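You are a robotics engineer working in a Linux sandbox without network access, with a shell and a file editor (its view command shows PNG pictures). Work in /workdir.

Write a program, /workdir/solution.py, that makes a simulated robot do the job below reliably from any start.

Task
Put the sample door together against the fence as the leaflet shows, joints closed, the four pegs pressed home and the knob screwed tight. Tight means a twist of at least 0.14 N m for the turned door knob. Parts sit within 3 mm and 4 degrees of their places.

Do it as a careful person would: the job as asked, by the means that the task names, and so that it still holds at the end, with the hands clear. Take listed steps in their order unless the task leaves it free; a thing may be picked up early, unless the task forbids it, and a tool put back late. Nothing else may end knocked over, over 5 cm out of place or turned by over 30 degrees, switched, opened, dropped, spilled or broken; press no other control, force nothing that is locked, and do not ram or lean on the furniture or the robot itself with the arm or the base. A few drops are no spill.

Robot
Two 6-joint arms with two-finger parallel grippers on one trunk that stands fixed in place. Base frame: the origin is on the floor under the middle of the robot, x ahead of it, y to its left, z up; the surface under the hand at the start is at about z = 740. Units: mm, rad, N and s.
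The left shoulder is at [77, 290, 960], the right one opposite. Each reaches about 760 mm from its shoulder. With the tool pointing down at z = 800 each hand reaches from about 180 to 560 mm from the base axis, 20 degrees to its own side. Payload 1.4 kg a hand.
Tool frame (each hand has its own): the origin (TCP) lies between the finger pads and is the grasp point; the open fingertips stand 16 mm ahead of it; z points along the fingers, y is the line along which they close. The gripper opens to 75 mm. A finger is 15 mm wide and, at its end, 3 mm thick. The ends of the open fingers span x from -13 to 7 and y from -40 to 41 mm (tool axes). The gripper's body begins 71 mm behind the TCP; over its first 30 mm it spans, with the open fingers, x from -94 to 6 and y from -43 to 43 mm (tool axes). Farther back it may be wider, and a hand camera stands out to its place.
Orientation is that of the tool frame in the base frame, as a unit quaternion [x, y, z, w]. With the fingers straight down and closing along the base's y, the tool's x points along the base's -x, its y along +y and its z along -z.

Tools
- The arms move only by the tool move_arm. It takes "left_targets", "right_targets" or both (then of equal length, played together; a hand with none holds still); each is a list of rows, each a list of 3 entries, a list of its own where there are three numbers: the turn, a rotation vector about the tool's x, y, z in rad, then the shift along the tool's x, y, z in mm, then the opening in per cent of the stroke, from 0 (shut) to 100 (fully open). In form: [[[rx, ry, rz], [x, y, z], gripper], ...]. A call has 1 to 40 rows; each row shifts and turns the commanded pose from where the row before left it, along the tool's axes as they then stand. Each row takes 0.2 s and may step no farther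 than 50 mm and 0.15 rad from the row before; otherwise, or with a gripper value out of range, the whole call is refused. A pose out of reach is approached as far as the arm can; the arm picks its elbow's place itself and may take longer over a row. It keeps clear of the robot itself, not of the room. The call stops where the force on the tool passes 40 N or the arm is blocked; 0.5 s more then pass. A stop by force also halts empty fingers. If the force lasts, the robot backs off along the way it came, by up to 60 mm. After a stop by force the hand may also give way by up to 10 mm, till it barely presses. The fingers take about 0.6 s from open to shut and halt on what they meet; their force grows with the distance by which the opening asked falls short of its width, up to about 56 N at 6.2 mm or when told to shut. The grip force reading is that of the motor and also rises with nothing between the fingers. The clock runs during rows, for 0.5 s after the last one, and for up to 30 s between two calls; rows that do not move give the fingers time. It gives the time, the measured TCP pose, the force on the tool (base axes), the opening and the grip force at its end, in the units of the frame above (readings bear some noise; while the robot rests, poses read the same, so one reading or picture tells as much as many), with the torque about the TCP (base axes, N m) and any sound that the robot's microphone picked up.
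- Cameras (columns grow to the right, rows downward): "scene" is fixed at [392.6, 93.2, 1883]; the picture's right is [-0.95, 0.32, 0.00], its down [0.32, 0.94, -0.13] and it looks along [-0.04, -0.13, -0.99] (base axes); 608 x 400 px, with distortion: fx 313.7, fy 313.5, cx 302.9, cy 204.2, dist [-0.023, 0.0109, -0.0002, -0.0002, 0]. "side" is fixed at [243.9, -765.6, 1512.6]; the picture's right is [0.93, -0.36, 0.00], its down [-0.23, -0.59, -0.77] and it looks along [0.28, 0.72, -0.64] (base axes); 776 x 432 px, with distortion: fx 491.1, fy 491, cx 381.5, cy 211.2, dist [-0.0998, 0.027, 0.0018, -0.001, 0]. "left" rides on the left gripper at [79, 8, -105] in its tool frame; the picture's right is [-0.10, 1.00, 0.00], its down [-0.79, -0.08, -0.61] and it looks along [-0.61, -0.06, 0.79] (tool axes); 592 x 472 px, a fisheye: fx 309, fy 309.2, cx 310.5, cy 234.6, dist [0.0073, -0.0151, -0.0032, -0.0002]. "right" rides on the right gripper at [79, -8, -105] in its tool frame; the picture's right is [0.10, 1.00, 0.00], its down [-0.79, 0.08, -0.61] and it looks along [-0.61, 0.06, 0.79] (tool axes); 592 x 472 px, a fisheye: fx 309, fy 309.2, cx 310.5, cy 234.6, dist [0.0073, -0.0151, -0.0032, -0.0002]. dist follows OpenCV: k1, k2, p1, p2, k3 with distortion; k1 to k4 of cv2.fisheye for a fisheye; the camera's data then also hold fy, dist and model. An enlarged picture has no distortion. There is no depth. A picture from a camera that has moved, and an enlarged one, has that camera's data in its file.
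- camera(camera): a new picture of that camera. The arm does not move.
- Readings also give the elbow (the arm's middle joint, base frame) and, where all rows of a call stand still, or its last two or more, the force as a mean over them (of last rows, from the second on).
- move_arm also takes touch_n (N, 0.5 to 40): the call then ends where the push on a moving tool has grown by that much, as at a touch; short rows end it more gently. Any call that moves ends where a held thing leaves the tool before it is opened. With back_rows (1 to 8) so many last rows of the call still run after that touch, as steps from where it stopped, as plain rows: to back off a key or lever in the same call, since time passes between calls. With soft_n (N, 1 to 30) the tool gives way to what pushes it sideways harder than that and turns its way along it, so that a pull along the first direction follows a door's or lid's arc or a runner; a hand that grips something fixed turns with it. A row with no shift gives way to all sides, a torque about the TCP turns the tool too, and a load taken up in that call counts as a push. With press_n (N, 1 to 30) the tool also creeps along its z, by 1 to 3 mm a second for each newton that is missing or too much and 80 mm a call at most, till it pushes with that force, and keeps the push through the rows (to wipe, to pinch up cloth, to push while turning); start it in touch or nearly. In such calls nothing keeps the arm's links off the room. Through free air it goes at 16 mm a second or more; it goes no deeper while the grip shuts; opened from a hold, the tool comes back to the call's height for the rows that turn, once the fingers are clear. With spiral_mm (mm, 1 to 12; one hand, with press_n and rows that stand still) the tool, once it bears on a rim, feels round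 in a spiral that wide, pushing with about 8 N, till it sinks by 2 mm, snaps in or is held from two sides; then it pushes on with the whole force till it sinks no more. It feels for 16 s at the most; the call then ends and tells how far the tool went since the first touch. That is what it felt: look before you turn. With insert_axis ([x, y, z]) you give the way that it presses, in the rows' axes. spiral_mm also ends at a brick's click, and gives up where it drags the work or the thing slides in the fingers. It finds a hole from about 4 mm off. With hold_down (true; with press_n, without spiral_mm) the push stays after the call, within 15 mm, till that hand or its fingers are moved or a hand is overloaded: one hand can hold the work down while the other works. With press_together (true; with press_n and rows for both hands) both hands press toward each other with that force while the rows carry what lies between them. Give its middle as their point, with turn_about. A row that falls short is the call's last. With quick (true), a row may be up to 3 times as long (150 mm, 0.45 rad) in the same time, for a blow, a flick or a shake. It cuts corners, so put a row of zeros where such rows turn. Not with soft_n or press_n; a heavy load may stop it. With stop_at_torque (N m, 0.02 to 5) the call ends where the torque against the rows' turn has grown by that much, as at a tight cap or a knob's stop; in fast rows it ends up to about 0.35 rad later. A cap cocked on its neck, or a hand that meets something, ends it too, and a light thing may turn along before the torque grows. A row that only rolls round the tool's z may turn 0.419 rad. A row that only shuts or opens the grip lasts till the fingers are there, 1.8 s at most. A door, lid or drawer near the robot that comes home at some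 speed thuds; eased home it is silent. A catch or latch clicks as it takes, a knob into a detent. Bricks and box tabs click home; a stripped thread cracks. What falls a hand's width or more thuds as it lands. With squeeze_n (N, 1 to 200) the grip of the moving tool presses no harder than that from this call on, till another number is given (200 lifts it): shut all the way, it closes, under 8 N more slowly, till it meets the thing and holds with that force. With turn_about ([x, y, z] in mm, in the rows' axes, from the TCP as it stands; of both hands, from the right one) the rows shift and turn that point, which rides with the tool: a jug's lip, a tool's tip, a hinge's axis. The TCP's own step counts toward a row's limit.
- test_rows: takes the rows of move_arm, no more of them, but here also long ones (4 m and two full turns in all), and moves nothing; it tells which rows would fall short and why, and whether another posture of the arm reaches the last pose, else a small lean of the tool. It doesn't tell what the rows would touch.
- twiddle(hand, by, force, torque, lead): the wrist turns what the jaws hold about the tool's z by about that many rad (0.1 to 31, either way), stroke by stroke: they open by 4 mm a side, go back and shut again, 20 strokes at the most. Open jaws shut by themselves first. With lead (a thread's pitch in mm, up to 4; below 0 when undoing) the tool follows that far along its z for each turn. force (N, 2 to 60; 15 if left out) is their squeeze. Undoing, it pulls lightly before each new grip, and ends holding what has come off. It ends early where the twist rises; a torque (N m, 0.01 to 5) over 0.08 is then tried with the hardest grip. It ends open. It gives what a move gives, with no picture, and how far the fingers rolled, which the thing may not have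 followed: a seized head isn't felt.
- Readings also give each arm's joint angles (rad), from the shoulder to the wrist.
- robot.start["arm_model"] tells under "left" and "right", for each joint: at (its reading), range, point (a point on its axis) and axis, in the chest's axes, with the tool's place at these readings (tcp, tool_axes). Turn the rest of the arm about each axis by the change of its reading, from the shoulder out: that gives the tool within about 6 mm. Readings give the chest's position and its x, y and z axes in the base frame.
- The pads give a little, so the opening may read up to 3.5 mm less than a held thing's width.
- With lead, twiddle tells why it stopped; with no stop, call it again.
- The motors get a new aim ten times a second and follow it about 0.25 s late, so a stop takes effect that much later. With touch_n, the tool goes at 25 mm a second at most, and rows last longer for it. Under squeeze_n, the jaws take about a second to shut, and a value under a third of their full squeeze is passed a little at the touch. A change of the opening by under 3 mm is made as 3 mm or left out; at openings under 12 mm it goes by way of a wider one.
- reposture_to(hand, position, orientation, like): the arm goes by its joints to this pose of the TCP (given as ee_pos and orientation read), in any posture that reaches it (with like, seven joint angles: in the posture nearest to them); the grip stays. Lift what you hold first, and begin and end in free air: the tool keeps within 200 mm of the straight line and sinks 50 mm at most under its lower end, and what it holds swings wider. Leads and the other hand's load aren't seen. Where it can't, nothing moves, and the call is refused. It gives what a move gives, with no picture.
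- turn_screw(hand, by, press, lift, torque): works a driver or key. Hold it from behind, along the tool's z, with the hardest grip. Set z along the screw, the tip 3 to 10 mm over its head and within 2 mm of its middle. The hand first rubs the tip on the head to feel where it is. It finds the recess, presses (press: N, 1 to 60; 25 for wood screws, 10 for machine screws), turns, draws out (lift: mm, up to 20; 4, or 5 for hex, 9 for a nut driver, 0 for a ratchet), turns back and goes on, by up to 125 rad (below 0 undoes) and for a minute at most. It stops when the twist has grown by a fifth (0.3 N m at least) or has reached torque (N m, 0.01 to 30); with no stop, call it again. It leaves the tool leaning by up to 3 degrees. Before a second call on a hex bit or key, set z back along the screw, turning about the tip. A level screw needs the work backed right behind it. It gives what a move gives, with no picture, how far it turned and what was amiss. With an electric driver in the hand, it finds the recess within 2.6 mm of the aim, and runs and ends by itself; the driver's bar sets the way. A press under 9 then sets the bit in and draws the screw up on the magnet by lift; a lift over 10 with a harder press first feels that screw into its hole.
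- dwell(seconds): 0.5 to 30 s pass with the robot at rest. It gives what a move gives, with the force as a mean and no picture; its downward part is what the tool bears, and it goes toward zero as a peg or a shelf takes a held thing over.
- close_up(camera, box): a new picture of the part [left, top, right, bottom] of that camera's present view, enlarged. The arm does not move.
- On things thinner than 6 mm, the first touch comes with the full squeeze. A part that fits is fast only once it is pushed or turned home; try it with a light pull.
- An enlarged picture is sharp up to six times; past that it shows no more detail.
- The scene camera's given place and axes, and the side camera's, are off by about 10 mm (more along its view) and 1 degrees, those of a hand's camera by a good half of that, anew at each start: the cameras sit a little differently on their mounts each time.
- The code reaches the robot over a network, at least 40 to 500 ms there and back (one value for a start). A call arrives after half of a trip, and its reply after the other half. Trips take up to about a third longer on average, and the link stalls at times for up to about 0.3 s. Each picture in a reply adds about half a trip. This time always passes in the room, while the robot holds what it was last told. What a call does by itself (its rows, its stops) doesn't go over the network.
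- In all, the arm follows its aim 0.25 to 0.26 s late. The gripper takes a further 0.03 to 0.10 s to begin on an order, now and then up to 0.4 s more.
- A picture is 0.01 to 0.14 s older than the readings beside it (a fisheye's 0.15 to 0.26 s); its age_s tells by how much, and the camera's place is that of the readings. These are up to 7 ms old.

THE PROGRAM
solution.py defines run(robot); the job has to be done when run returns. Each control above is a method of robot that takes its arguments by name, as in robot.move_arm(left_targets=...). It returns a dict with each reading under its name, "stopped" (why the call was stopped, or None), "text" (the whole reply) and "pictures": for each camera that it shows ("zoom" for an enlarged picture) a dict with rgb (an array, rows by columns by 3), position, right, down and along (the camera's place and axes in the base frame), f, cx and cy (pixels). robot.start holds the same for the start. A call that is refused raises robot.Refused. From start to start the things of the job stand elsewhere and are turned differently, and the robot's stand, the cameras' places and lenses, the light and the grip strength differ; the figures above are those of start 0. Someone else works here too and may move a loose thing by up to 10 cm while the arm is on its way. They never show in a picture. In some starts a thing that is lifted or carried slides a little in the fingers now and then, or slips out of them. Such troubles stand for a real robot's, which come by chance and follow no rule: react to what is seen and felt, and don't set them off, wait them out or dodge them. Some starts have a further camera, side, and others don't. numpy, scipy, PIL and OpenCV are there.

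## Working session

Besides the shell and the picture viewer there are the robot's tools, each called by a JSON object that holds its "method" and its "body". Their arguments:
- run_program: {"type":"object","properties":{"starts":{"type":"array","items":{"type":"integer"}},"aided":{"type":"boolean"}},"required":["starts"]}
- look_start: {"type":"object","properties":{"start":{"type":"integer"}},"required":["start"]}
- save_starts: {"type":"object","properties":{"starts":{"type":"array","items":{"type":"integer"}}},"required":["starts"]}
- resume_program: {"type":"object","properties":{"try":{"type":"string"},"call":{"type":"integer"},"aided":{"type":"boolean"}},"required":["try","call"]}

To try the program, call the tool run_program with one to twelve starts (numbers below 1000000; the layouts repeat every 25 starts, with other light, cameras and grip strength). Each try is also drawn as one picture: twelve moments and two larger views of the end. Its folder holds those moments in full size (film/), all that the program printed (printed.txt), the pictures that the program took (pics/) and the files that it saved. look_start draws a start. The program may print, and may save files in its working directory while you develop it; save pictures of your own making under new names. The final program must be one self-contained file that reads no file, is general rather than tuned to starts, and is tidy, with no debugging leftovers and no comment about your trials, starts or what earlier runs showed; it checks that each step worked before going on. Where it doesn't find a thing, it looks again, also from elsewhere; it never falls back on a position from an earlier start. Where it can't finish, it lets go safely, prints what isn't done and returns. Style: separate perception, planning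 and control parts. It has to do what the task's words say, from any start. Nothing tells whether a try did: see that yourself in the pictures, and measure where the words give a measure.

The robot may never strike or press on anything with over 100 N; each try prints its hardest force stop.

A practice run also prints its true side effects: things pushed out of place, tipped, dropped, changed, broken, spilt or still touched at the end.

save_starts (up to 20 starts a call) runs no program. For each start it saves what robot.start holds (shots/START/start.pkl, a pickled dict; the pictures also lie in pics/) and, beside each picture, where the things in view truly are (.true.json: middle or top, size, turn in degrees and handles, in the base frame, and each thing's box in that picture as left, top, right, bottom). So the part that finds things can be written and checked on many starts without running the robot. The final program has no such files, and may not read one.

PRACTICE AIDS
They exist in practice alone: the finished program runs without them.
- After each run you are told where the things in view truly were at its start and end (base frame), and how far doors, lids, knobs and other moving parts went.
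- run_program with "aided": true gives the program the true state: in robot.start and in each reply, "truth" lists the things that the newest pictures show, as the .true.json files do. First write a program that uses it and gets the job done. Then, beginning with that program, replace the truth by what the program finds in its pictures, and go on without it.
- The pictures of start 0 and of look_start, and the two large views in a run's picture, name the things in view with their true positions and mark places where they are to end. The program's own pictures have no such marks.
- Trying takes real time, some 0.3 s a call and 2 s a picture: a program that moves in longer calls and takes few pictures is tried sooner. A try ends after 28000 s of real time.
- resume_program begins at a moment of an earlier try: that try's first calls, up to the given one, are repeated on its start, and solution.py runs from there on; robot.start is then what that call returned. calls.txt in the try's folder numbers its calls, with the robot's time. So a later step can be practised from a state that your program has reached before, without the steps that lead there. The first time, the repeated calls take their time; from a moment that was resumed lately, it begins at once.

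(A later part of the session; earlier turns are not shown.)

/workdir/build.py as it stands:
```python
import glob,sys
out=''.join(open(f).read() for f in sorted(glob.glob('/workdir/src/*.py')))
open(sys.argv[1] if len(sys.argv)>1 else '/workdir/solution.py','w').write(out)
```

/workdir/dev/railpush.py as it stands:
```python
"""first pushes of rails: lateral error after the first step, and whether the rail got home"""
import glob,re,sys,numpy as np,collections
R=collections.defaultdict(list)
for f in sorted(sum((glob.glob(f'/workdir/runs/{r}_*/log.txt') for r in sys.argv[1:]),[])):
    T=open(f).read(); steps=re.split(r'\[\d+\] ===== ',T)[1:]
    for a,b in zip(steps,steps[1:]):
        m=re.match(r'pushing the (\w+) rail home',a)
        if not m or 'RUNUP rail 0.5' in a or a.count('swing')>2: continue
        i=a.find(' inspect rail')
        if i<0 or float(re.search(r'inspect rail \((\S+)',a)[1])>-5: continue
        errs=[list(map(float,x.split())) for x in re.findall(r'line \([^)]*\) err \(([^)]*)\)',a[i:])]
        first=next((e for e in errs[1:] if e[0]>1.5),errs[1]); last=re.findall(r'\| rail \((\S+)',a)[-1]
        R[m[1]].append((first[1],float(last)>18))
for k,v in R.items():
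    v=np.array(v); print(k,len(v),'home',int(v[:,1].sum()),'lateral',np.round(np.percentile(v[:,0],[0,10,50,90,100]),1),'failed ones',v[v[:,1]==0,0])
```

{"method": "run_program", "body": {"starts": [903,909,920,915,917,924], "aided": true}}

```text
start 903: the program ran to its end; ended at 240 s after 124 calls; force stops 0; side effects: none; picture: runs/060_start903/film.png
truly, at the start (base frame, mm): tongued stile middle [375.0, -282.0, 771.0], turned 88.0 degrees; tenoned rail middle [550.0, -185.0, 766.0], turned -90.0 degrees; tenoned rail middle [550.0, -260.0, 766.0], turned -90.0 degrees; tongued board middle [381.0, 306.0, 766.0], turned 117.0 degrees; tongued board middle [479.0, 373.0, 766.0], turned -90.0 degrees; tongued board middle [548.0, 325.0, 766.0], turned -90.0 degrees; tongued board middle [622.0, 325.0, 766.0], turned -90.0 degrees; walnut peg middle [515.0, -355.0, 776.0], turned 0.0 degrees; walnut peg middle [553.0, -355.0, 776.0], turned 0.0 degrees; walnut peg middle [591.0, -355.0, 776.0], turned 0.0 degrees; walnut peg middle [629.0, -355.0, 776.0], turned 0.0 degrees; turned door knob middle [446.0, -312.0, 771.0], turned -101.0 degrees; sample door kit board middle [510.0, 20.0, 755.0], turned -90.0 degrees; grooved stile middle [622.0, 20.0, 766.0], turned -90.0 degrees
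truly, at the end (base frame, mm): tongued stile middle [375.0, -282.0, 771.0], turned 88.0 degrees; tenoned rail middle [531.0, 131.0, 766.0], turned 90.0 degrees; tenoned rail middle [531.0, -90.0, 766.0], turned -90.0 degrees; tongued board middle [381.0, 306.0, 766.0], turned 117.0 degrees; tongued board middle [479.0, 373.0, 766.0], turned -90.0 degrees; tongued board middle [548.0, 325.0, 766.0], turned -90.0 degrees; tongued board middle [622.0, 325.0, 766.0], turned -90.0 degrees; walnut peg middle [515.0, -355.0, 776.0], turned 0.0 degrees; walnut peg middle [553.0, -355.0, 776.0], turned 0.0 degrees; walnut peg middle [591.0, -355.0, 776.0], turned 0.0 degrees; walnut peg middle [629.0, -355.0, 776.0], turned 0.0 degrees; turned door knob middle [446.0, -312.0, 771.0], turned -100.0 degrees; sample door kit board middle [510.0, 20.0, 755.0], turned -90.0 degrees; grooved stile middle [622.0, 20.0, 766.0], turned -90.0 degrees; sample door leaflet middle [814.0, 88.0, 873.0], turned -99.0 degrees
real 422 s, cpu 55 s, looks 31

start 909: the program ran to its end; ended at 220 s after 114 calls; force stops 0; side effects: none; picture: runs/060_start909/film.png
truly, at the start (base frame, mm): tongued stile middle [394.0, -325.0, 771.0], turned 90.0 degrees; tenoned rail middle [550.0, -235.0, 766.0], turned -90.0 degrees; tenoned rail middle [550.0, -310.0, 766.0], turned -90.0 degrees; tongued board middle [400.0, 275.0, 766.0], turned -90.0 degrees; tongued board middle [474.0, 275.0, 766.0], turned -90.0 degrees; tongued board middle [560.0, 277.0, 766.0], turned 95.0 degrees; tongued board middle [622.0, 275.0, 766.0], turned -90.0 degrees; walnut peg middle [515.0, -405.0, 776.0], turned 0.0 degrees; walnut peg middle [553.0, -405.0, 776.0], turned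 0.0 degrees; walnut peg middle [591.0, -405.0, 776.0], turned 0.0 degrees; walnut peg middle [629.0, -405.0, 776.0], turned 0.0 degrees; turned door knob middle [457.0, -381.0, 771.0], turned 119.0 degrees; sample door kit board middle [510.0, -30.0, 755.0], turned -90.0 degrees; grooved stile middle [622.0, -30.0, 766.0], turned -90.0 degrees
truly, at the end (base frame, mm): tongued stile middle [394.0, -325.0, 771.0], turned 90.0 degrees; tenoned rail middle [531.0, 81.0, 766.0], turned 90.0 degrees; tenoned rail middle [531.0, -141.0, 766.0], turned -90.0 degrees; tongued board middle [400.0, 275.0, 766.0], turned -90.0 degrees; tongued board middle [474.0, 275.0, 766.0], turned -90.0 degrees; tongued board middle [560.0, 277.0, 766.0], turned 95.0 degrees; tongued board middle [622.0, 275.0, 766.0], turned -90.0 degrees; walnut peg middle [515.0, -405.0, 776.0], turned 0.0 degrees; walnut peg middle [553.0, -405.0, 776.0], turned 0.0 degrees; walnut peg middle [591.0, -405.0, 776.0], turned 0.0 degrees; walnut peg middle [629.0, -405.0, 776.0], turned 0.0 degrees; turned door knob middle [457.0, -381.0, 771.0], turned 119.0 degrees; sample door kit board middle [510.0, -30.0, 755.0], turned -90.0 degrees; grooved stile middle [623.0, -30.0, 766.0], turned -90.0 degrees; sample door leaflet middle [808.0, -30.0, 873.0], turned -92.0 degrees
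real 370 s, cpu 48 s, looks 31

start 920: the program ran to its end; ended at 270 s after 135 calls; force stops 0; side effects: none; picture: runs/060_start920/film.png
truly, at the start (base frame, mm): tongued stile middle [344.0, -325.0, 771.0], turned 90.0 degrees; tenoned rail middle [500.0, -235.0, 766.0], turned -90.0 degrees; tenoned rail middle [500.0, -310.0, 766.0], turned -90.0 degrees; tongued board middle [350.0, 275.0, 766.0], turned -90.0 degrees; tongued board middle [424.0, 275.0, 766.0], turned -90.0 degrees; tongued board middle [498.0, 275.0, 766.0], turned -90.0 degrees; tongued board middle [572.0, 275.0, 766.0], turned -90.0 degrees; walnut peg middle [465.0, -405.0, 776.0], turned 0.0 degrees; walnut peg middle [503.0, -405.0, 776.0], turned 0.0 degrees; walnut peg middle [541.0, -405.0, 776.0], turned 0.0 degrees; walnut peg middle [579.0, -405.0, 776.0], turned 0.0 degrees; turned door knob middle [414.0, -421.0, 771.0], turned 41.0 degrees; sample door kit board middle [460.0, -30.0, 755.0], turned -90.0 degrees; grooved stile middle [572.0, -30.0, 766.0], turned -90.0 degrees
truly, at the end (base frame, mm): tongued stile middle [344.0, -325.0, 771.0], turned 90.0 degrees; tenoned rail middle [481.0, 81.0, 766.0], turned 90.0 degrees; tenoned rail middle [481.0, -141.0, 766.0], turned -90.0 degrees; tongued board middle [350.0, 275.0, 766.0], turned -90.0 degrees; tongued board middle [424.0, 275.0, 766.0], turned -90.0 degrees; tongued board middle [498.0, 275.0, 766.0], turned -90.0 degrees; tongued board middle [572.0, 275.0, 766.0], turned -90.0 degrees; walnut peg middle [465.0, -405.0, 776.0], turned 0.0 degrees; walnut peg middle [503.0, -405.0, 776.0], turned 0.0 degrees; walnut peg middle [541.0, -405.0, 776.0], turned 0.0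 degrees; walnut peg middle [579.0, -405.0, 776.0], turned 0.0 degrees; turned door knob middle [414.0, -421.0, 771.0], turned 41.0 degrees; sample door kit board middle [460.0, -30.0, 755.0], turned -90.0 degrees; grooved stile middle [573.0, -30.0, 766.0], turned -90.0 degrees; sample door leaflet middle [745.0, -30.0, 873.0], turned -90.0 degrees
real 426 s, cpu 42 s, looks 35

start 915: the program ran to its end; ended at 346 s after 146 calls; force stops 0; side effects: none; picture: runs/060_start915/film.png
truly, at the start (base frame, mm): tongued stile middle [394.0, -275.0, 771.0], turned 90.0 degrees; tenoned rail middle [550.0, -185.0, 766.0], turned -90.0 degrees; tenoned rail middle [550.0, -260.0, 766.0], turned -90.0 degrees; tongued board middle [333.0, 236.0, 749.0], turned -91.0 degrees; tongued board middle [474.0, 325.0, 766.0], turned -90.0 degrees; tongued board middle [548.0, 325.0, 766.0], turned -90.0 degrees; tongued board middle [622.0, 325.0, 766.0], turned -90.0 degrees; walnut peg middle [515.0, -355.0, 776.0], turned 0.0 degrees; walnut peg middle [553.0, -355.0, 776.0], turned 0.0 degrees; walnut peg middle [591.0, -355.0, 776.0], turned 0.0 degrees; walnut peg middle [629.0, -355.0, 776.0], turned 0.0 degrees; turned door knob middle [460.0, -364.0, 771.0], turned -177.0 degrees; sample door kit board middle [510.0, 20.0, 755.0], turned -90.0 degrees; grooved stile middle [622.0, 20.0, 766.0], turned -90.0 degrees
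truly, at the end (base frame, mm): tongued stile middle [394.0, -275.0, 771.0], turned 90.0 degrees; tenoned rail middle [531.0, 133.0, 766.0], turned 89.0 degrees; tenoned rail middle [531.0, -91.0, 766.0], turned -90.0 degrees; tongued board middle [391.0, 291.0, 766.0], turned -90.0 degrees; tongued board middle [474.0, 325.0, 766.0], turned -90.0 degrees; tongued board middle [548.0, 325.0, 766.0], turned -90.0 degrees; tongued board middle [622.0, 325.0, 766.0], turned -90.0 degrees; walnut peg middle [515.0, -355.0, 776.0], turned 0.0 degrees; walnut peg middle [553.0, -355.0, 776.0], turned 0.0 degrees; walnut peg middle [591.0, -355.0, 776.0], turned 0.0 degrees; walnut peg middle [629.0, -355.0, 776.0], turned 0.0 degrees; turned door knob middle [460.0, -364.0, 771.0], turned -177.0 degrees; sample door kit board middle [510.0, 20.0, 755.0], turned -90.0 degrees; grooved stile middle [622.0, 20.0, 766.0], turned -90.0 degrees; sample door leaflet middle [813.0, -82.0, 873.0], turned -96.0 degrees
real 524 s, cpu 59 s, looks 39

start 917: the program ran to its end; ended at 282 s after 147 calls; force stops 0; side effects: none; picture: runs/060_start917/film.png
truly, at the start (base frame, mm): tongued stile middle [394.0, -375.0, 771.0], turned 90.0 degrees; tenoned rail middle [550.0, -285.0, 766.0], turned -90.0 degrees; tenoned rail middle [550.0, -360.0, 766.0], turned -90.0 degrees; tongued board middle [400.0, 225.0, 766.0], turned -90.0 degrees; tongued board middle [474.0, 225.0, 766.0], turned -90.0 degrees; tongued board middle [548.0, 225.0, 766.0], turned -90.0 degrees; tongued board middle [622.0, 225.0, 766.0], turned -90.0 degrees; walnut peg middle [515.0, -455.0, 776.0], turned 0.0 degrees; walnut peg middle [553.0, -455.0, 776.0],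 turned 0.0 degrees; walnut peg middle [591.0, -455.0, 776.0], turned 0.0 degrees; walnut peg middle [629.0, -455.0, 776.0], turned 0.0 degrees; turned door knob middle [475.0, -420.0, 771.0], turned 118.0 degrees; sample door kit board middle [510.0, -80.0, 755.0], turned -90.0 degrees; grooved stile middle [622.0, -80.0, 766.0], turned -90.0 degrees
truly, at the end (base frame, mm): tongued stile middle [394.0, -375.0, 771.0], turned 90.0 degrees; tenoned rail middle [531.0, 31.0, 766.0], turned 90.0 degrees; tenoned rail middle [531.0, -191.0, 766.0], turned -90.0 degrees; tongued board middle [400.0, 225.0, 766.0], turned -90.0 degrees; tongued board middle [474.0, 225.0, 766.0], turned -90.0 degrees; tongued board middle [548.0, 225.0, 766.0], turned -90.0 degrees; tongued board middle [622.0, 225.0, 766.0], turned -90.0 degrees; walnut peg middle [515.0, -455.0, 776.0], turned 0.0 degrees; walnut peg middle [553.0, -455.0, 776.0], turned 0.0 degrees; walnut peg middle [591.0, -455.0, 776.0], turned 0.0 degrees; walnut peg middle [629.0, -455.0, 776.0], turned 0.0 degrees; turned door knob middle [475.0, -420.0, 771.0], turned 118.0 degrees; sample door kit board middle [510.0, -80.0, 755.0], turned -90.0 degrees; grooved stile middle [623.0, -80.0, 766.0], turned -90.0 degrees; sample door leaflet middle [813.0, -107.0, 873.0], turned -86.0 degrees
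real 460 s, cpu 58 s, looks 40

start 924: the program ran to its end; ended at 231 s after 108 calls; force stops 0; side effects: none; picture: runs/060_start924/film.png
truly, at the start (base frame, mm): tongued stile middle [394.0, -375.0, 771.0], turned 90.0 degrees; tenoned rail middle [550.0, -285.0, 766.0], turned -90.0 degrees; tenoned rail middle [550.0, -360.0, 766.0], turned -90.0 degrees; tongued board middle [377.0, 305.0, 766.0], turned 89.0 degrees; tongued board middle [444.0, 258.0, 766.0], turned -92.0 degrees; tongued board middle [548.0, 225.0, 766.0], turned -90.0 degrees; tongued board middle [622.0, 225.0, 766.0], turned -90.0 degrees; walnut peg middle [515.0, -455.0, 776.0], turned 0.0 degrees; walnut peg middle [553.0, -455.0, 776.0], turned 0.0 degrees; walnut peg middle [591.0, -455.0, 776.0], turned 0.0 degrees; walnut peg middle [629.0, -455.0, 776.0], turned 0.0 degrees; turned door knob middle [453.0, -475.0, 771.0], turned 15.0 degrees; sample door kit board middle [510.0, -80.0, 755.0], turned -90.0 degrees; grooved stile middle [622.0, -80.0, 766.0], turned -90.0 degrees
truly, at the end (base frame, mm): tongued stile middle [394.0, -375.0, 771.0], turned 90.0 degrees; tenoned rail middle [531.0, 31.0, 766.0], turned 90.0 degrees; tenoned rail middle [531.0, -191.0, 766.0], turned -90.0 degrees; tongued board middle [378.0, 305.0, 766.0], turned 89.0 degrees; tongued board middle [445.0, 258.0, 766.0], turned -92.0 degrees; tongued board middle [548.0, 225.0, 766.0], turned -90.0 degrees; tongued board middle [622.0, 225.0, 766.0], turned -90.0 degrees; walnut peg middle [515.0, -455.0, 776.0], turned 0.0 degrees; walnut peg middle [553.0, -455.0, 776.0], turned 0.0 degrees; walnut peg middle [591.0, -455.0, 776.0], turned 0.0 degrees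; walnut peg middle [629.0, -455.0, 776.0], turned 0.0 degrees; turned door knob middle [453.0, -475.0, 771.0], turned 15.0 degrees; sample door kit board middle [510.0, -80.0, 755.0], turned -90.0 degrees; grooved stile middle [623.0, -80.0, 766.0], turned -90.0 degrees; sample door leaflet middle [802.0, 26.0, 873.0], turned -86.0 degrees
real 380 s, cpu 49 s, looks 31
```

```bash
cd /workdir && cp dev/solution_053.py solution.py; python3 dev/railpush.py 060; for d in runs/060_*; do grep -h -A8 "===== pushing the left rail" $d/log.txt | grep "line\|settle" | cut -c1-120 | head -4; echo; done
```

```text
right 5 home 5 lateral [-0.6 -0.6 -0.3  0.2  0.3] failed ones []
left 5 home 4 lateral [0.  0.2 1.  1.5 1.7] failed ones [1.7]
[110] line (-133.9 111.3 21.7 0.1 28.0) err (0.3 0.4 -0.9 0.1 -0.1 -0.0) F(1.0 -1.2 1.7)
[113] settle 3x left (-0.6 0.2 -1.0 0.7 1.1 -0.6)
[114] line (-109.4 111.1 21.7 0.1 28.0) err (2.2 -0.0 0.2 -0.1 -0.5 0.0) F(-3.3 0.9 1.6)
[115] line (-93.7 111.0 21.8 0.0 28.0) err (2.4 -0.7 0.4 -0.3 -0.6 0.2) F(-3.7 0.7 0.8) f(0 -0 0)

[105] line (-134.3 109.7 21.7 -0.0 28.0) err (-0.9 0.7 -1.5 -0.0 0.4 -0.2) F(0.5 0.2 0.5)
[107] settle 2x left (1.3 0.2 -0.1 0.2 0.8 -0.6)
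[108] line (-111.6 109.7 21.7 -0.0 28.0) err (1.8 1.1 -0.0 0.3 0.1 -0.0) F(-2.1 0.6 0.4)
[109] line (-95.3 110.7 21.6 -0.0 28.0) err (1.4 2.2 -0.4 0.1 -0.1 0.1) F(-2.4 2.2 0.9) f(0 -0 0)


[138] line (-133.7 110.6 21.7 -0.4 28.0) err (-0.4 1.0 -0.9 0.2 0.3 -0.4) F(0.4 -0.5 1.7)
[141] settle 3x left (0.1 -0.8 -0.5 0.7 0.5 0.0)
[142] line (-109.9 111.0 21.7 -0.2 28.0) err (0.4 0.9 0.6 0.1 -0.1 0.3) F(-3.4 2.0 0.0)
[143] line (-93.1 111.2 22.0 -0.0 28.0) err (1.0 1.0 0.9 -0.1 -0.3 0.5) F(-2.7 2.1 0.9) f(0 -0 0)

[103] line (-129.9 110.6 21.4 -0.0 10.0) err (-0.4 0.6 -1.3 0.1 0.1 -0.2) F(-0.4 -0.1 0.8)
[105] settle 2x left (-0.0 -0.1 -0.9 0.5 0.8 -0.4)
[106] line (-105.9 110.8 21.4 -0.0 10.0) err (5.5 1.7 -2.4 0.2 -0.7 0.1) F(-4.4 1.4 1.5)
[107] line (-93.6 111.8 20.2 -0.0 10.0) err (16.4 0.4 -3.8 -0.5 -2.9 0.4) F(-6.7 0.2 5.5) f(0 -0 0)

[101] line (-136.2 112.5 21.7 -0.4 28.0) err (-0.5 1.7 -1.1 0.2 0.2 0.1) F(0.0 0.3 1.9)
[102] settle 1x left (-0.1 1.1 -1.4 1.0 0.3 0.2)
[103] line (-112.1 110.8 21.7 -0.3 28.0) err (0.5 1.0 -2.3 0.1 0.1 0.1) F(-4.4 3.1 2.4)
[104] line (-94.6 110.5 20.5 -0.0 28.0) err (-0.6 2.4 -4.9 0.2 0.3 0.4) F(-2.8 2.2 2.4) f(0 -0 0)
```

```bash
cd /workdir && python3 build.py && python3 dev/lint.py solution.py && cp solution.py dev/solution_061.py
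```

```text
unused top []
dups []
undefined []
3247 lines; >120: 0 >130: 0
```

{"method": "run_program", "body": {"starts": [1013,1014,1015,1016,1017,1018,1019,1020,1021,1022,1023,1024]}}

```text
start 1013: the program ran to its end; ended at 1414 s after 848 calls; force stops 0; side effects: none; picture: runs/061_start1013/film.png
truly, at the start (base frame, mm): tongued stile middle [320.0, -318.0, 771.0], turned -99.0 degrees; tenoned rail middle [500.0, -185.0, 766.0], turned -90.0 degrees; tenoned rail middle [561.0, -282.0, 766.0], turned -72.0 degrees; tongued board middle [309.0, 417.0, 765.0], turned -120.0 degrees; tongued board middle [424.0, 325.0, 766.0], turned -90.0 degrees; tongued board middle [498.0, 325.0, 766.0], turned -90.0 degrees; tongued board middle [572.0, 325.0, 766.0], turned -90.0 degrees; walnut peg middle [465.0, -355.0, 776.0], turned 0.0 degrees; walnut peg middle [503.0, -355.0, 776.0], turned 0.0 degrees; walnut peg middle [541.0, -355.0, 776.0], turned 0.0 degrees; walnut peg middle [579.0, -355.0, 776.0], turned 0.0 degrees; turned door knob middle [410.0, -364.0, 771.0], turned 155.0 degrees; sample door kit board middle [460.0, 20.0, 755.0], turned -90.0 degrees; grooved stile middle [572.0, 20.0, 766.0], turned -90.0 degrees
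truly, at the end (base frame, mm): tongued stile middle [393.0, 20.0, 771.0], turned 90.0 degrees; tenoned rail middle [481.0, -92.0, 766.0], turned -90.0 degrees; tenoned rail middle [481.0, 130.0, 766.0], turned 90.0 degrees; tongued board middle [538.0, 20.0, 766.0], turned -90.0 degrees; tongued board middle [502.0, 20.0, 766.0], turned -90.0 degrees; tongued board middle [466.0, 19.0, 766.0], turned -90.0 degrees; tongued board middle [430.0, 19.0, 766.0], turned -90.0 degrees; walnut peg middle [567.0, -91.0, 777.0], turned 34.0 degrees; walnut peg middle [567.0, 129.0, 777.0], turned 52.0 degrees; walnut peg middle [396.0, -90.0, 777.0], turned 44.0 degrees; walnut peg middle [396.0, 130.0, 777.0], turned 63.0 degrees; turned door knob middle [390.0, 20.0, 789.0], turned -64.0 degrees
The door is finished.

start 1014: the program ran to its end; ended at 1461 s after 755 calls; force stops 0; side effects: none; picture: runs/061_start1014/film.png
truly, at the start (base frame, mm): tongued stile middle [394.0, -325.0, 771.0], turned 90.0 degrees; tenoned rail middle [550.0, -235.0, 766.0], turned -90.0 degrees; tenoned rail middle [550.0, -310.0, 766.0], turned -90.0 degrees; tongued board middle [377.0, 203.0, 766.0], turned -111.0 degrees; tongued board middle [474.0, 275.0, 766.0], turned -90.0 degrees; tongued board middle [548.0, 275.0, 766.0], turned -90.0 degrees; tongued board middle [622.0, 275.0, 766.0], turned -90.0 degrees; walnut peg middle [515.0, -405.0, 776.0], turned 0.0 degrees; walnut peg middle [553.0, -405.0, 776.0], turned 0.0 degrees; walnut peg middle [591.0, -405.0, 776.0], turned 0.0 degrees; walnut peg middle [629.0, -405.0, 776.0], turned 0.0 degrees; turned door knob middle [460.0, -405.0, 771.0], turned 0.0 degrees
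truly, at the end (base frame, mm): tongued stile middle [443.0, -30.0, 771.0], turned 90.0 degrees; tenoned rail middle [531.0, 81.0, 766.0], turned 90.0 degrees; tenoned rail middle [531.0, -141.0, 766.0], turned -90.0 degrees; tongued board middle [588.0, -30.0, 766.0], turned -90.0 degrees; tongued board middle [552.0, -30.0, 766.0], turned -90.0 degrees; tongued board middle [516.0, -30.0, 766.0], turned -90.0 degrees; tongued board middle [480.0, -30.0, 766.0], turned -90.0 degrees; walnut peg middle [617.0, -140.0, 777.0], turned 31.0 degrees; walnut peg middle [617.0, 80.0, 777.0], turned 101.0 degrees; walnut peg middle [446.0, -140.0, 777.0], turned 34.0 degrees; walnut peg middle [446.0, 80.0, 777.0], turned 55.0 degrees; turned door knob middle [440.0, -30.0, 789.0], turned 165.0 degrees
The door is finished.

start 1015: the program ran to its end; ended at 1520 s after 801 calls; force stops 0; side effects: none; picture: runs/061_start1015/film.png
truly, at the start (base frame, mm): tongued stile middle [394.0, -275.0, 771.0], turned 90.0 degrees; tenoned rail middle [550.0, -185.0, 766.0], turned -90.0 degrees; tenoned rail middle [550.0, -260.0, 766.0], turned -90.0 degrees; tongued board middle [333.0, 236.0, 749.0], turned -91.0 degrees; tongued board middle [474.0, 325.0, 766.0], turned -90.0 degrees; tongued board middle [548.0, 325.0, 766.0], turned -90.0 degrees; tongued board middle [622.0, 325.0, 766.0], turned -90.0 degrees; walnut peg middle [515.0, -355.0, 776.0], turned 0.0 degrees; walnut peg middle [553.0, -355.0, 776.0], turned 0.0 degrees; walnut peg middle [591.0, -355.0, 776.0], turned 0.0 degrees; walnut peg middle [629.0, -355.0, 776.0], turned 0.0 degrees; turned door knob middle [460.0, -364.0, 771.0], turned -177.0 degrees; sample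 door kit board middle [510.0, 20.0, 755.0], turned -90.0 degrees
truly, at the end (base frame, mm): tongued stile middle [443.0, 19.0, 771.0], turned 90.0 degrees; tenoned rail middle [531.0, 130.0, 766.0], turned 90.0 degrees; tenoned rail middle [531.0, -92.0, 766.0], turned -90.0 degrees; tongued board middle [588.0, 19.0, 766.0], turned -90.0 degrees; tongued board middle [552.0, 19.0, 766.0], turned -90.0 degrees; tongued board middle [516.0, 19.0, 766.0], turned -90.0 degrees; tongued board middle [480.0, 18.0, 766.0], turned -90.0 degrees; walnut peg middle [617.0, -91.0, 777.0], turned 31.0 degrees; walnut peg middle [617.0, 129.0, 777.0], turned 89.0 degrees; walnut peg middle [446.0, -91.0, 777.0], turned 41.0 degrees; walnut peg middle [446.0, 129.0, 777.0], turned 59.0 degrees; turned door knob middle [440.0, 19.0, 789.0], turned -15.0 degrees
The door is finished.

start 1016: the program ran to its end; ended at 1716 s after 787 calls; force stops 0; side effects: none; picture: runs/061_start1016/film.png
truly, at the start (base frame, mm): tongued stile middle [319.0, -358.0, 771.0], turned -90.0 degrees; tenoned rail middle [500.0, -235.0, 766.0], turned -90.0 degrees; tenoned rail middle [529.0, -315.0, 766.0], turned 102.0 degrees; tongued board middle [316.0, 284.0, 766.0], turned -65.0 degrees; tongued board middle [419.0, 366.0, 766.0], turned 88.0 degrees; tongued board middle [498.0, 275.0, 766.0], turned -90.0 degrees; tongued board middle [572.0, 275.0, 766.0], turned -90.0 degrees; walnut peg middle [465.0, -405.0, 776.0], turned 0.0 degrees; walnut peg middle [503.0, -405.0, 776.0], turned 0.0 degrees; walnut peg middle [541.0, -405.0, 776.0], turned 0.0 degrees; walnut peg middle [579.0, -405.0, 776.0], turned 0.0 degrees; turned door knob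 middle [391.0, -376.0, 771.0], turned -142.0 degrees; sample door kit board middle [460.0, -30.0, 755.0], turned -90.0 degrees; grooved stile middle [572.0, -30.0, 766.0], turned -90.0 degrees
truly, at the end (base frame, mm): tongued stile middle [393.0, -31.0, 771.0], turned 90.0 degrees; tenoned rail middle [481.0, -142.0, 766.0], turned -90.0 degrees; tenoned rail middle [481.0, 80.0, 766.0], turned 90.0 degrees; tongued board middle [538.0, -30.0, 766.0], turned -90.0 degrees; tongued board middle [502.0, -30.0, 766.0], turned -90.0 degrees; tongued board middle [466.0, -31.0, 766.0], turned -90.0 degrees; tongued board middle [430.0, -31.0, 766.0], turned -90.0 degrees; walnut peg middle [567.0, -141.0, 777.0], turned 34.0 degrees; walnut peg middle [567.0, 79.0, 777.0], turned 52.0 degrees; walnut peg middle [396.0, -141.0, 777.0], turned 41.0 degrees; walnut peg middle [396.0, 79.0, 777.0], turned 69.0 degrees; turned door knob middle [390.0, -31.0, 789.0], turned 17.0 degrees
The door is finished.

start 1017: the program ran to its end; ended at 1390 s after 796 calls; force stops 0; side effects: none; picture: runs/061_start1017/film.png
truly, at the start (base frame, mm): tongued stile middle [394.0, -375.0, 771.0], turned 90.0 degrees; tenoned rail middle [550.0, -285.0, 766.0], turned -90.0 degrees; tenoned rail middle [550.0, -360.0, 766.0], turned -90.0 degrees; tongued board middle [400.0, 225.0, 766.0], turned -90.0 degrees; tongued board middle [474.0, 225.0, 766.0], turned -90.0 degrees; tongued board middle [548.0, 225.0, 766.0], turned -90.0 degrees; tongued board middle [622.0, 225.0, 766.0], turned -90.0 degrees; walnut peg middle [515.0, -455.0, 776.0], turned 0.0 degrees; walnut peg middle [553.0, -455.0, 776.0], turned 0.0 degrees; walnut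 peg middle [591.0, -455.0, 776.0], turned 0.0 degrees; walnut peg middle [629.0, -455.0, 776.0], turned 0.0 degrees; turned door knob middle [475.0, -420.0, 771.0], turned 118.0 degrees; sample door kit board middle [510.0, -80.0, 755.0], turned -90.0 degrees; grooved stile middle [622.0, -80.0, 766.0], turned -90.0 degrees
truly, at the end (base frame, mm): tongued stile middle [442.0, -80.0, 771.0], turned 90.0 degrees; tenoned rail middle [530.0, 32.0, 766.0], turned 90.0 degrees; tenoned rail middle [531.0, -190.0, 766.0], turned -90.0 degrees; tongued board middle [587.0, -79.0, 766.0], turned -90.0 degrees; tongued board middle [551.0, -79.0, 766.0], turned -90.0 degrees; tongued board middle [515.0, -79.0, 766.0], turned -90.0 degrees; tongued board middle [479.0, -79.0, 766.0], turned -90.0 degrees; walnut peg middle [616.0, -189.0, 777.0], turned 30.0 degrees; walnut peg middle [616.0, 31.0, 777.0], turned 48.0 degrees; walnut peg middle [446.0, -190.0, 777.0], turned 33.0 degrees; walnut peg middle [445.0, 30.0, 777.0], turned 57.0 degrees; turned door knob middle [439.0, -80.0, 789.0], turned -82.0 degrees
truly, parts that move: brown carton left bottom flap turns from 90 (shut) to 0 (open) degrees: 0 at the start, 0 to 0 on the way, 0 at the end
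The door is finished.

start 1018: the program ran to its end; ended at 1632 s after 849 calls; force stops 0; side effects: none; picture: runs/061_start1018/film.png
truly, at the start (base frame, mm): tongued stile middle [394.0, -275.0, 771.0], turned 90.0 degrees; tenoned rail middle [550.0, -185.0, 766.0], turned -90.0 degrees; tenoned rail middle [550.0, -260.0, 766.0], turned -90.0 degrees; tongued board middle [387.0, 402.0, 766.0], turned 90.0 degrees; tongued board middle [474.0, 325.0, 766.0], turned -90.0 degrees; tongued board middle [548.0, 325.0, 766.0], turned -90.0 degrees; tongued board middle [622.0, 325.0, 766.0], turned -90.0 degrees; walnut peg middle [515.0, -355.0, 776.0], turned 0.0 degrees; walnut peg middle [553.0, -355.0, 776.0], turned 0.0 degrees; walnut peg middle [591.0, -355.0, 776.0], turned 0.0 degrees; walnut peg middle [629.0, -355.0, 776.0], turned 0.0 degrees; turned door knob middle [467.0, -364.0, 771.0], turned 6.0 degrees; sample door kit board middle [510.0, 20.0, 755.0], turned -90.0 degrees; grooved stile middle [622.0, 20.0, 766.0], turned -90.0 degrees
truly, at the end (base frame, mm): tongued stile middle [442.0, 20.0, 771.0], turned 90.0 degrees; tenoned rail middle [531.0, 130.0, 766.0], turned 90.0 degrees; tenoned rail middle [531.0, -92.0, 766.0], turned -90.0 degrees; tongued board middle [587.0, 19.0, 766.0], turned -90.0 degrees; tongued board middle [551.0, 19.0, 766.0], turned -90.0 degrees; tongued board middle [515.0, 19.0, 766.0], turned -90.0 degrees; tongued board middle [479.0, 19.0, 766.0], turned -90.0 degrees; walnut peg middle [617.0, -91.0, 777.0], turned 32.0 degrees; walnut peg middle [617.0, 129.0, 777.0], turned 92.0 degrees; walnut peg middle [446.0, -90.0, 777.0], turned 40.0 degrees; walnut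 peg middle [446.0, 130.0, 777.0], turned 61.0 degrees; turned door knob middle [440.0, 20.0, 789.0], turned 168.0 degrees
While laying the tongued stile: the right arm stopped short: stopped in row 7 (right hand): the held thing left the tool; the commanded pose is now the measured one.
While pushing the tongued stile home: the left hand is held back by [-4.  2. -3.] mm.
While pushing the tongued stile home: the left hand is held back by [-5.  1. -9.] mm.
The door is finished.

start 1019: the program ran to its end; ended at 1620 s after 804 calls; force stops 0; side effects: none; picture: runs/061_start1019/film.png
truly, at the start (base frame, mm): tongued stile middle [366.0, -415.0, 771.0], turned 78.0 degrees; tenoned rail middle [550.0, -235.0, 766.0], turned -90.0 degrees; tenoned rail middle [548.0, -338.0, 766.0], turned 88.0 degrees; tongued board middle [400.0, 275.0, 766.0], turned -90.0 degrees; tongued board middle [474.0, 275.0, 766.0], turned -90.0 degrees; tongued board middle [548.0, 275.0, 766.0], turned -90.0 degrees; tongued board middle [622.0, 275.0, 766.0], turned -90.0 degrees; walnut peg middle [515.0, -405.0, 776.0], turned 0.0 degrees; walnut peg middle [553.0, -405.0, 776.0], turned 0.0 degrees; walnut peg middle [591.0, -405.0, 776.0], turned 0.0 degrees; walnut peg middle [629.0, -405.0, 776.0], turned 0.0 degrees; turned door knob middle [460.0, -405.0, 771.0], turned 0.0 degrees; sample door kit board middle [510.0, -30.0, 755.0], turned -90.0 degrees; grooved stile middle [622.0, -30.0, 766.0], turned -90.0 degrees
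truly, at the end (base frame, mm): tongued stile middle [443.0, -30.0, 771.0], turned 90.0 degrees; tenoned rail middle [531.0, 81.0, 766.0], turned 90.0 degrees; tenoned rail middle [531.0, -141.0, 766.0], turned -90.0 degrees; tongued board middle [588.0, -30.0, 766.0], turned -90.0 degrees; tongued board middle [552.0, -30.0, 766.0], turned -90.0 degrees; tongued board middle [516.0, -30.0, 766.0], turned -90.0 degrees; tongued board middle [480.0, -30.0, 766.0], turned -90.0 degrees; walnut peg middle [617.0, -140.0, 777.0], turned 32.0 degrees; walnut peg middle [617.0, 80.0, 777.0], turned 47.0 degrees; walnut peg middle [446.0, -140.0, 777.0], turned 35.0 degrees; walnut peg middle [446.0, 80.0, 777.0], turned 60.0 degrees; turned door knob middle [440.0, -30.0, 789.0], turned 165.0 degrees
While laying board 3: the left arm stopped short: stopped in row 6 (left hand): the held thing left the tool; the commanded pose is now the measured one.
The door is finished.

start 1020: the program ran to its end; ended at 1647 s after 913 calls; force stops 0; side effects: none; picture: runs/061_start1020/film.png
truly, at the start (base frame, mm): tongued stile middle [344.0, -325.0, 771.0], turned 90.0 degrees; tenoned rail middle [500.0, -235.0, 766.0], turned -90.0 degrees; tenoned rail middle [500.0, -310.0, 766.0], turned -90.0 degrees; tongued board middle [350.0, 275.0, 766.0], turned -90.0 degrees; tongued board middle [424.0, 275.0, 766.0], turned -90.0 degrees; tongued board middle [498.0, 275.0, 766.0], turned -90.0 degrees; tongued board middle [572.0, 275.0, 766.0], turned -90.0 degrees; walnut peg middle [465.0, -405.0, 776.0], turned 0.0 degrees; walnut peg middle [503.0, -405.0, 776.0], turned 0.0 degrees; walnut peg middle [541.0, -405.0, 776.0], turned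 0.0 degrees; walnut peg middle [579.0, -405.0, 776.0], turned 0.0 degrees; turned door knob middle [414.0, -421.0, 771.0], turned 41.0 degrees; sample door kit board middle [460.0, -30.0, 755.0], turned -90.0 degrees; grooved stile middle [572.0, -30.0, 766.0], turned -90.0 degrees
truly, at the end (base frame, mm): tongued stile middle [393.0, -31.0, 771.0], turned 90.0 degrees; tenoned rail middle [481.0, 80.0, 766.0], turned 90.0 degrees; tenoned rail middle [481.0, -142.0, 766.0], turned -90.0 degrees; tongued board middle [538.0, -31.0, 766.0], turned -90.0 degrees; tongued board middle [502.0, -31.0, 766.0], turned -90.0 degrees; tongued board middle [466.0, -30.0, 766.0], turned -90.0 degrees; tongued board middle [430.0, -30.0, 766.0], turned -90.0 degrees; walnut peg middle [567.0, -140.0, 777.0], turned 34.0 degrees; walnut peg middle [567.0, 80.0, 777.0], turned 51.0 degrees; walnut peg middle [396.0, -141.0, 777.0], turned 42.0 degrees; walnut peg middle [396.0, 79.0, 777.0], turned 61.0 degrees; turned door knob middle [390.0, -31.0, 789.0], turned -146.0 degrees
While laying the left rail: the right arm stopped short: stopped in row 5 (right hand): the held thing left the tool; the commanded pose is now the measured one.
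While laying the left rail: the left hand is held back by [  1.   0. -12.] mm.
While laying the left rail: the left hand is held back by [  2.  -2. -10.] mm.
While pressing peg 1 home: the right arm stopped short: stopped in row 6 (right hand): the held thing left the tool; the commanded pose is now the measured one.
The door is finished.

start 1021: the program ran to its end; ended at 1808 s after 828 calls; force stops 0; side effects: none; picture: runs/061_start1021/film.png
truly, at the start (base frame, mm): tongued stile middle [394.0, -375.0, 771.0], turned 90.0 degrees; tenoned rail middle [550.0, -285.0, 766.0], turned -90.0 degrees; tenoned rail middle [550.0, -360.0, 766.0], turned -90.0 degrees; tongued board middle [400.0, 225.0, 766.0], turned -90.0 degrees; tongued board middle [474.0, 225.0, 766.0], turned -90.0 degrees; tongued board middle [548.0, 225.0, 766.0], turned -90.0 degrees; tongued board middle [622.0, 225.0, 766.0], turned -90.0 degrees; walnut peg middle [515.0, -455.0, 776.0], turned 0.0 degrees; walnut peg middle [553.0, -455.0, 776.0], turned 0.0 degrees; walnut peg middle [591.0, -455.0, 776.0], turned 0.0 degrees; walnut peg middle [629.0, -455.0, 776.0], turned 0.0 degrees; turned door knob middle [460.0, -455.0, 771.0], turned 0.0 degrees; sample door kit board middle [510.0, -80.0, 755.0], turned -90.0 degrees; grooved stile middle [622.0, -80.0, 766.0], turned -90.0 degrees
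truly, at the end (base frame, mm): tongued stile middle [443.0, -79.0, 771.0], turned 90.0 degrees; tenoned rail middle [531.0, 32.0, 766.0], turned 90.0 degrees; tenoned rail middle [531.0, -190.0, 766.0], turned -90.0 degrees; tongued board middle [588.0, -78.0, 766.0], turned -90.0 degrees; tongued board middle [552.0, -78.0, 766.0], turned -90.0 degrees; tongued board middle [516.0, -78.0, 766.0], turned -90.0 degrees; tongued board middle [480.0, -79.0, 766.0], turned -90.0 degrees; walnut peg middle [617.0, -189.0, 777.0], turned 28.0 degrees; walnut peg middle [617.0, 31.0, 777.0], turned 47.0 degrees; walnut peg middle [446.0, -189.0, 777.0], turned 30.0 degrees; walnut peg middle [446.0, 31.0, 777.0], turned 54.0 degrees; turned door knob middle [440.0, -79.0, 789.0], turned 162.0 degrees
While pressing peg 2 home: the peg hasn't snapped in.
While pressing peg 2 home: the peg hasn't snapped in.
The door is finished.

start 1022: the program ran to its end; ended at 1647 s after 750 calls; force stops 0; side effects: none; picture: runs/061_start1022/film.png
truly, at the start (base frame, mm): tongued stile middle [394.0, -275.0, 771.0], turned 90.0 degrees; tenoned rail middle [550.0, -185.0, 766.0], turned -90.0 degrees; tenoned rail middle [553.0, -293.0, 766.0], turned -85.0 degrees; tongued board middle [368.0, 268.0, 766.0], turned 119.0 degrees; tongued board middle [474.0, 325.0, 766.0], turned -90.0 degrees; tongued board middle [548.0, 325.0, 766.0], turned -90.0 degrees; tongued board middle [622.0, 325.0, 766.0], turned -90.0 degrees; walnut peg middle [515.0, -355.0, 776.0], turned 0.0 degrees; walnut peg middle [553.0, -355.0, 776.0], turned 0.0 degrees; walnut peg middle [591.0, -355.0, 776.0], turned 0.0 degrees; walnut peg middle [629.0, -355.0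, 776.0], turned 0.0 degrees; turned door knob middle [460.0, -355.0, 771.0], turned 0.0 degrees; sample door kit board middle [510.0, 20.0, 755.0], turned -90.0 degrees; grooved stile middle [622.0, 20.0, 766.0], turned -90.0 degrees
truly, at the end (base frame, mm): tongued stile middle [443.0, 21.0, 771.0], turned 90.0 degrees; tenoned rail middle [531.0, 131.0, 766.0], turned 90.0 degrees; tenoned rail middle [531.0, -91.0, 766.0], turned -90.0 degrees; tongued board middle [588.0, 20.0, 766.0], turned -90.0 degrees; tongued board middle [552.0, 21.0, 766.0], turned -90.0 degrees; tongued board middle [516.0, 21.0, 766.0], turned -90.0 degrees; tongued board middle [480.0, 21.0, 766.0], turned -90.0 degrees; walnut peg middle [617.0, 130.0, 777.0], turned 114.0 degrees; walnut peg middle [446.0, -89.0, 777.0], turned 37.0 degrees; walnut peg middle [446.0, 131.0, 777.0], turned 63.0 degrees; turned door knob middle [440.0, 21.0, 789.0], turned 157.0 degrees
The door is finished.

start 1023: the program ran to its end; ended at 1524 s after 856 calls; force stops 0; side effects: none; picture: runs/061_start1023/film.png
truly, at the start (base frame, mm): tongued stile middle [344.0, -225.0, 771.0], turned 90.0 degrees; tenoned rail middle [500.0, -135.0, 766.0], turned -90.0 degrees; tenoned rail middle [566.0, -228.0, 766.0], turned -95.0 degrees; tongued board middle [316.0, 431.0, 766.0], turned -127.0 degrees; tongued board middle [424.0, 375.0, 766.0], turned -90.0 degrees; tongued board middle [498.0, 375.0, 766.0], turned -90.0 degrees; tongued board middle [559.0, 332.0, 766.0], turned -88.0 degrees; walnut peg middle [465.0, -305.0, 776.0], turned 0.0 degrees; walnut peg middle [503.0, -305.0, 776.0], turned 0.0 degrees; walnut peg middle [541.0, -305.0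, 776.0], turned 0.0 degrees; walnut peg middle [579.0, -305.0, 776.0], turned 0.0 degrees; turned door knob middle [426.0, -340.0, 771.0], turned -166.0 degrees; sample door kit board middle [460.0, 70.0, 755.0], turned -90.0 degrees; grooved stile middle [572.0, 70.0, 766.0], turned -90.0 degrees
truly, at the end (base frame, mm): tongued stile middle [392.0, 69.0, 771.0], turned 90.0 degrees; tenoned rail middle [481.0, -42.0, 766.0], turned -90.0 degrees; tenoned rail middle [480.0, 180.0, 766.0], turned 90.0 degrees; tongued board middle [537.0, 68.0, 766.0], turned -90.0 degrees; tongued board middle [501.0, 68.0, 766.0], turned -90.0 degrees; tongued board middle [465.0, 69.0, 766.0], turned -90.0 degrees; tongued board middle [429.0, 69.0, 766.0], turned -90.0 degrees; walnut peg middle [566.0, -41.0, 777.0], turned 30.0 degrees; walnut peg middle [566.0, 179.0, 777.0], turned 66.0 degrees; walnut peg middle [396.0, -41.0, 777.0], turned 41.0 degrees; walnut peg middle [395.0, 179.0, 777.0], turned 128.0 degrees; turned door knob middle [389.0, 69.0, 789.0], turned -1.0 degrees
The door is finished.

start 1024: the program ran to its end; ended at 1481 s after 820 calls; force stops 0; side effects: none; picture: runs/061_start1024/film.png
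truly, at the start (base frame, mm): tongued stile middle [394.0, -375.0, 771.0], turned 90.0 degrees; tenoned rail middle [550.0, -285.0, 766.0], turned -90.0 degrees; tenoned rail middle [550.0, -360.0, 766.0], turned -90.0 degrees; tongued board middle [377.0, 305.0, 766.0], turned 89.0 degrees; tongued board middle [444.0, 258.0, 766.0], turned -92.0 degrees; tongued board middle [548.0, 225.0, 766.0], turned -90.0 degrees; tongued board middle [622.0, 225.0, 766.0], turned -90.0 degrees; walnut peg middle [515.0, -455.0, 776.0], turned 0.0 degrees; walnut peg middle [553.0, -455.0, 776.0], turned 0.0 degrees; walnut peg middle [591.0, -455.0, 776.0], turned 0.0 degrees; walnut peg middle [629.0, -455.0, 776.0], turned 0.0 degrees; turned door knob middle [453.0, -475.0, 771.0], turned 15.0 degrees; sample door kit board middle [510.0, -80.0, 755.0], turned -90.0 degrees; grooved stile middle [622.0, -80.0, 766.0], turned -90.0 degrees
truly, at the end (base frame, mm): tongued stile middle [442.0, -80.0, 771.0], turned 90.0 degrees; tenoned rail middle [531.0, 32.0, 766.0], turned 90.0 degrees; tenoned rail middle [531.0, -190.0, 766.0], turned -90.0 degrees; tongued board middle [588.0, -79.0, 766.0], turned -90.0 degrees; tongued board middle [552.0, -79.0, 766.0], turned -90.0 degrees; tongued board middle [516.0, -79.0, 766.0], turned -90.0 degrees; tongued board middle [480.0, -79.0, 766.0], turned -90.0 degrees; walnut peg middle [617.0, -189.0, 777.0], turned 31.0 degrees; walnut peg middle [617.0, 31.0, 777.0], turned 49.0 degrees; walnut peg middle [446.0, -190.0, 777.0], turned 33.0 degrees; walnut peg middle [445.0, 30.0, 777.0], turned 57.0 degrees; turned door knob middle [440.0, -80.0, 789.0], turned -177.0 degrees
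While laying board 3: the left arm stopped short: stopped in row 5 (left hand): the held thing left the tool; the commanded pose is now the measured one.
While laying the tongued stile: the right arm stopped short: stopped in row 6 (right hand): the held thing left the tool; the commanded pose is now the measured one.
While laying the tongued stile: the right arm stopped short: stopped in row 6 (right hand): the held thing left the tool; the commanded pose is now the measured one.
The door is finished.
```

```bash
cd /workdir && cmp solution.py dev/solution_061.py && echo same
python3 - <<'E'
import cv2, numpy as np, glob
ims=[]
for s in range(1013,1025):
    fs=sorted(glob.glob(f'runs/061_start{s}/pics/*_zoom.png'),key=lambda f:int(f.split('/')[-1].split('_')[0]))
    i=cv2.imread(fs[-2]); i=cv2.resize(i,(480,int(i.shape[0]*480/i.shape[1])))[:400]
    i=cv2.copyMakeBorder(i,0,400-i.shape[0],0,0,cv2.BORDER_CONSTANT); cv2.putText(i,str(s),(8,26),0,0.8,(0,0,255),2); ims.append(i)
    if s==1022: cv2.imwrite('/tmp/z1022.png',cv2.imread(fs[-2]))
cv2.imwrite('/tmp/ends.png',np.vstack([np.hstack(ims[k:k+4]) for k in (0,4,8)]))
E
```

```text
same
```

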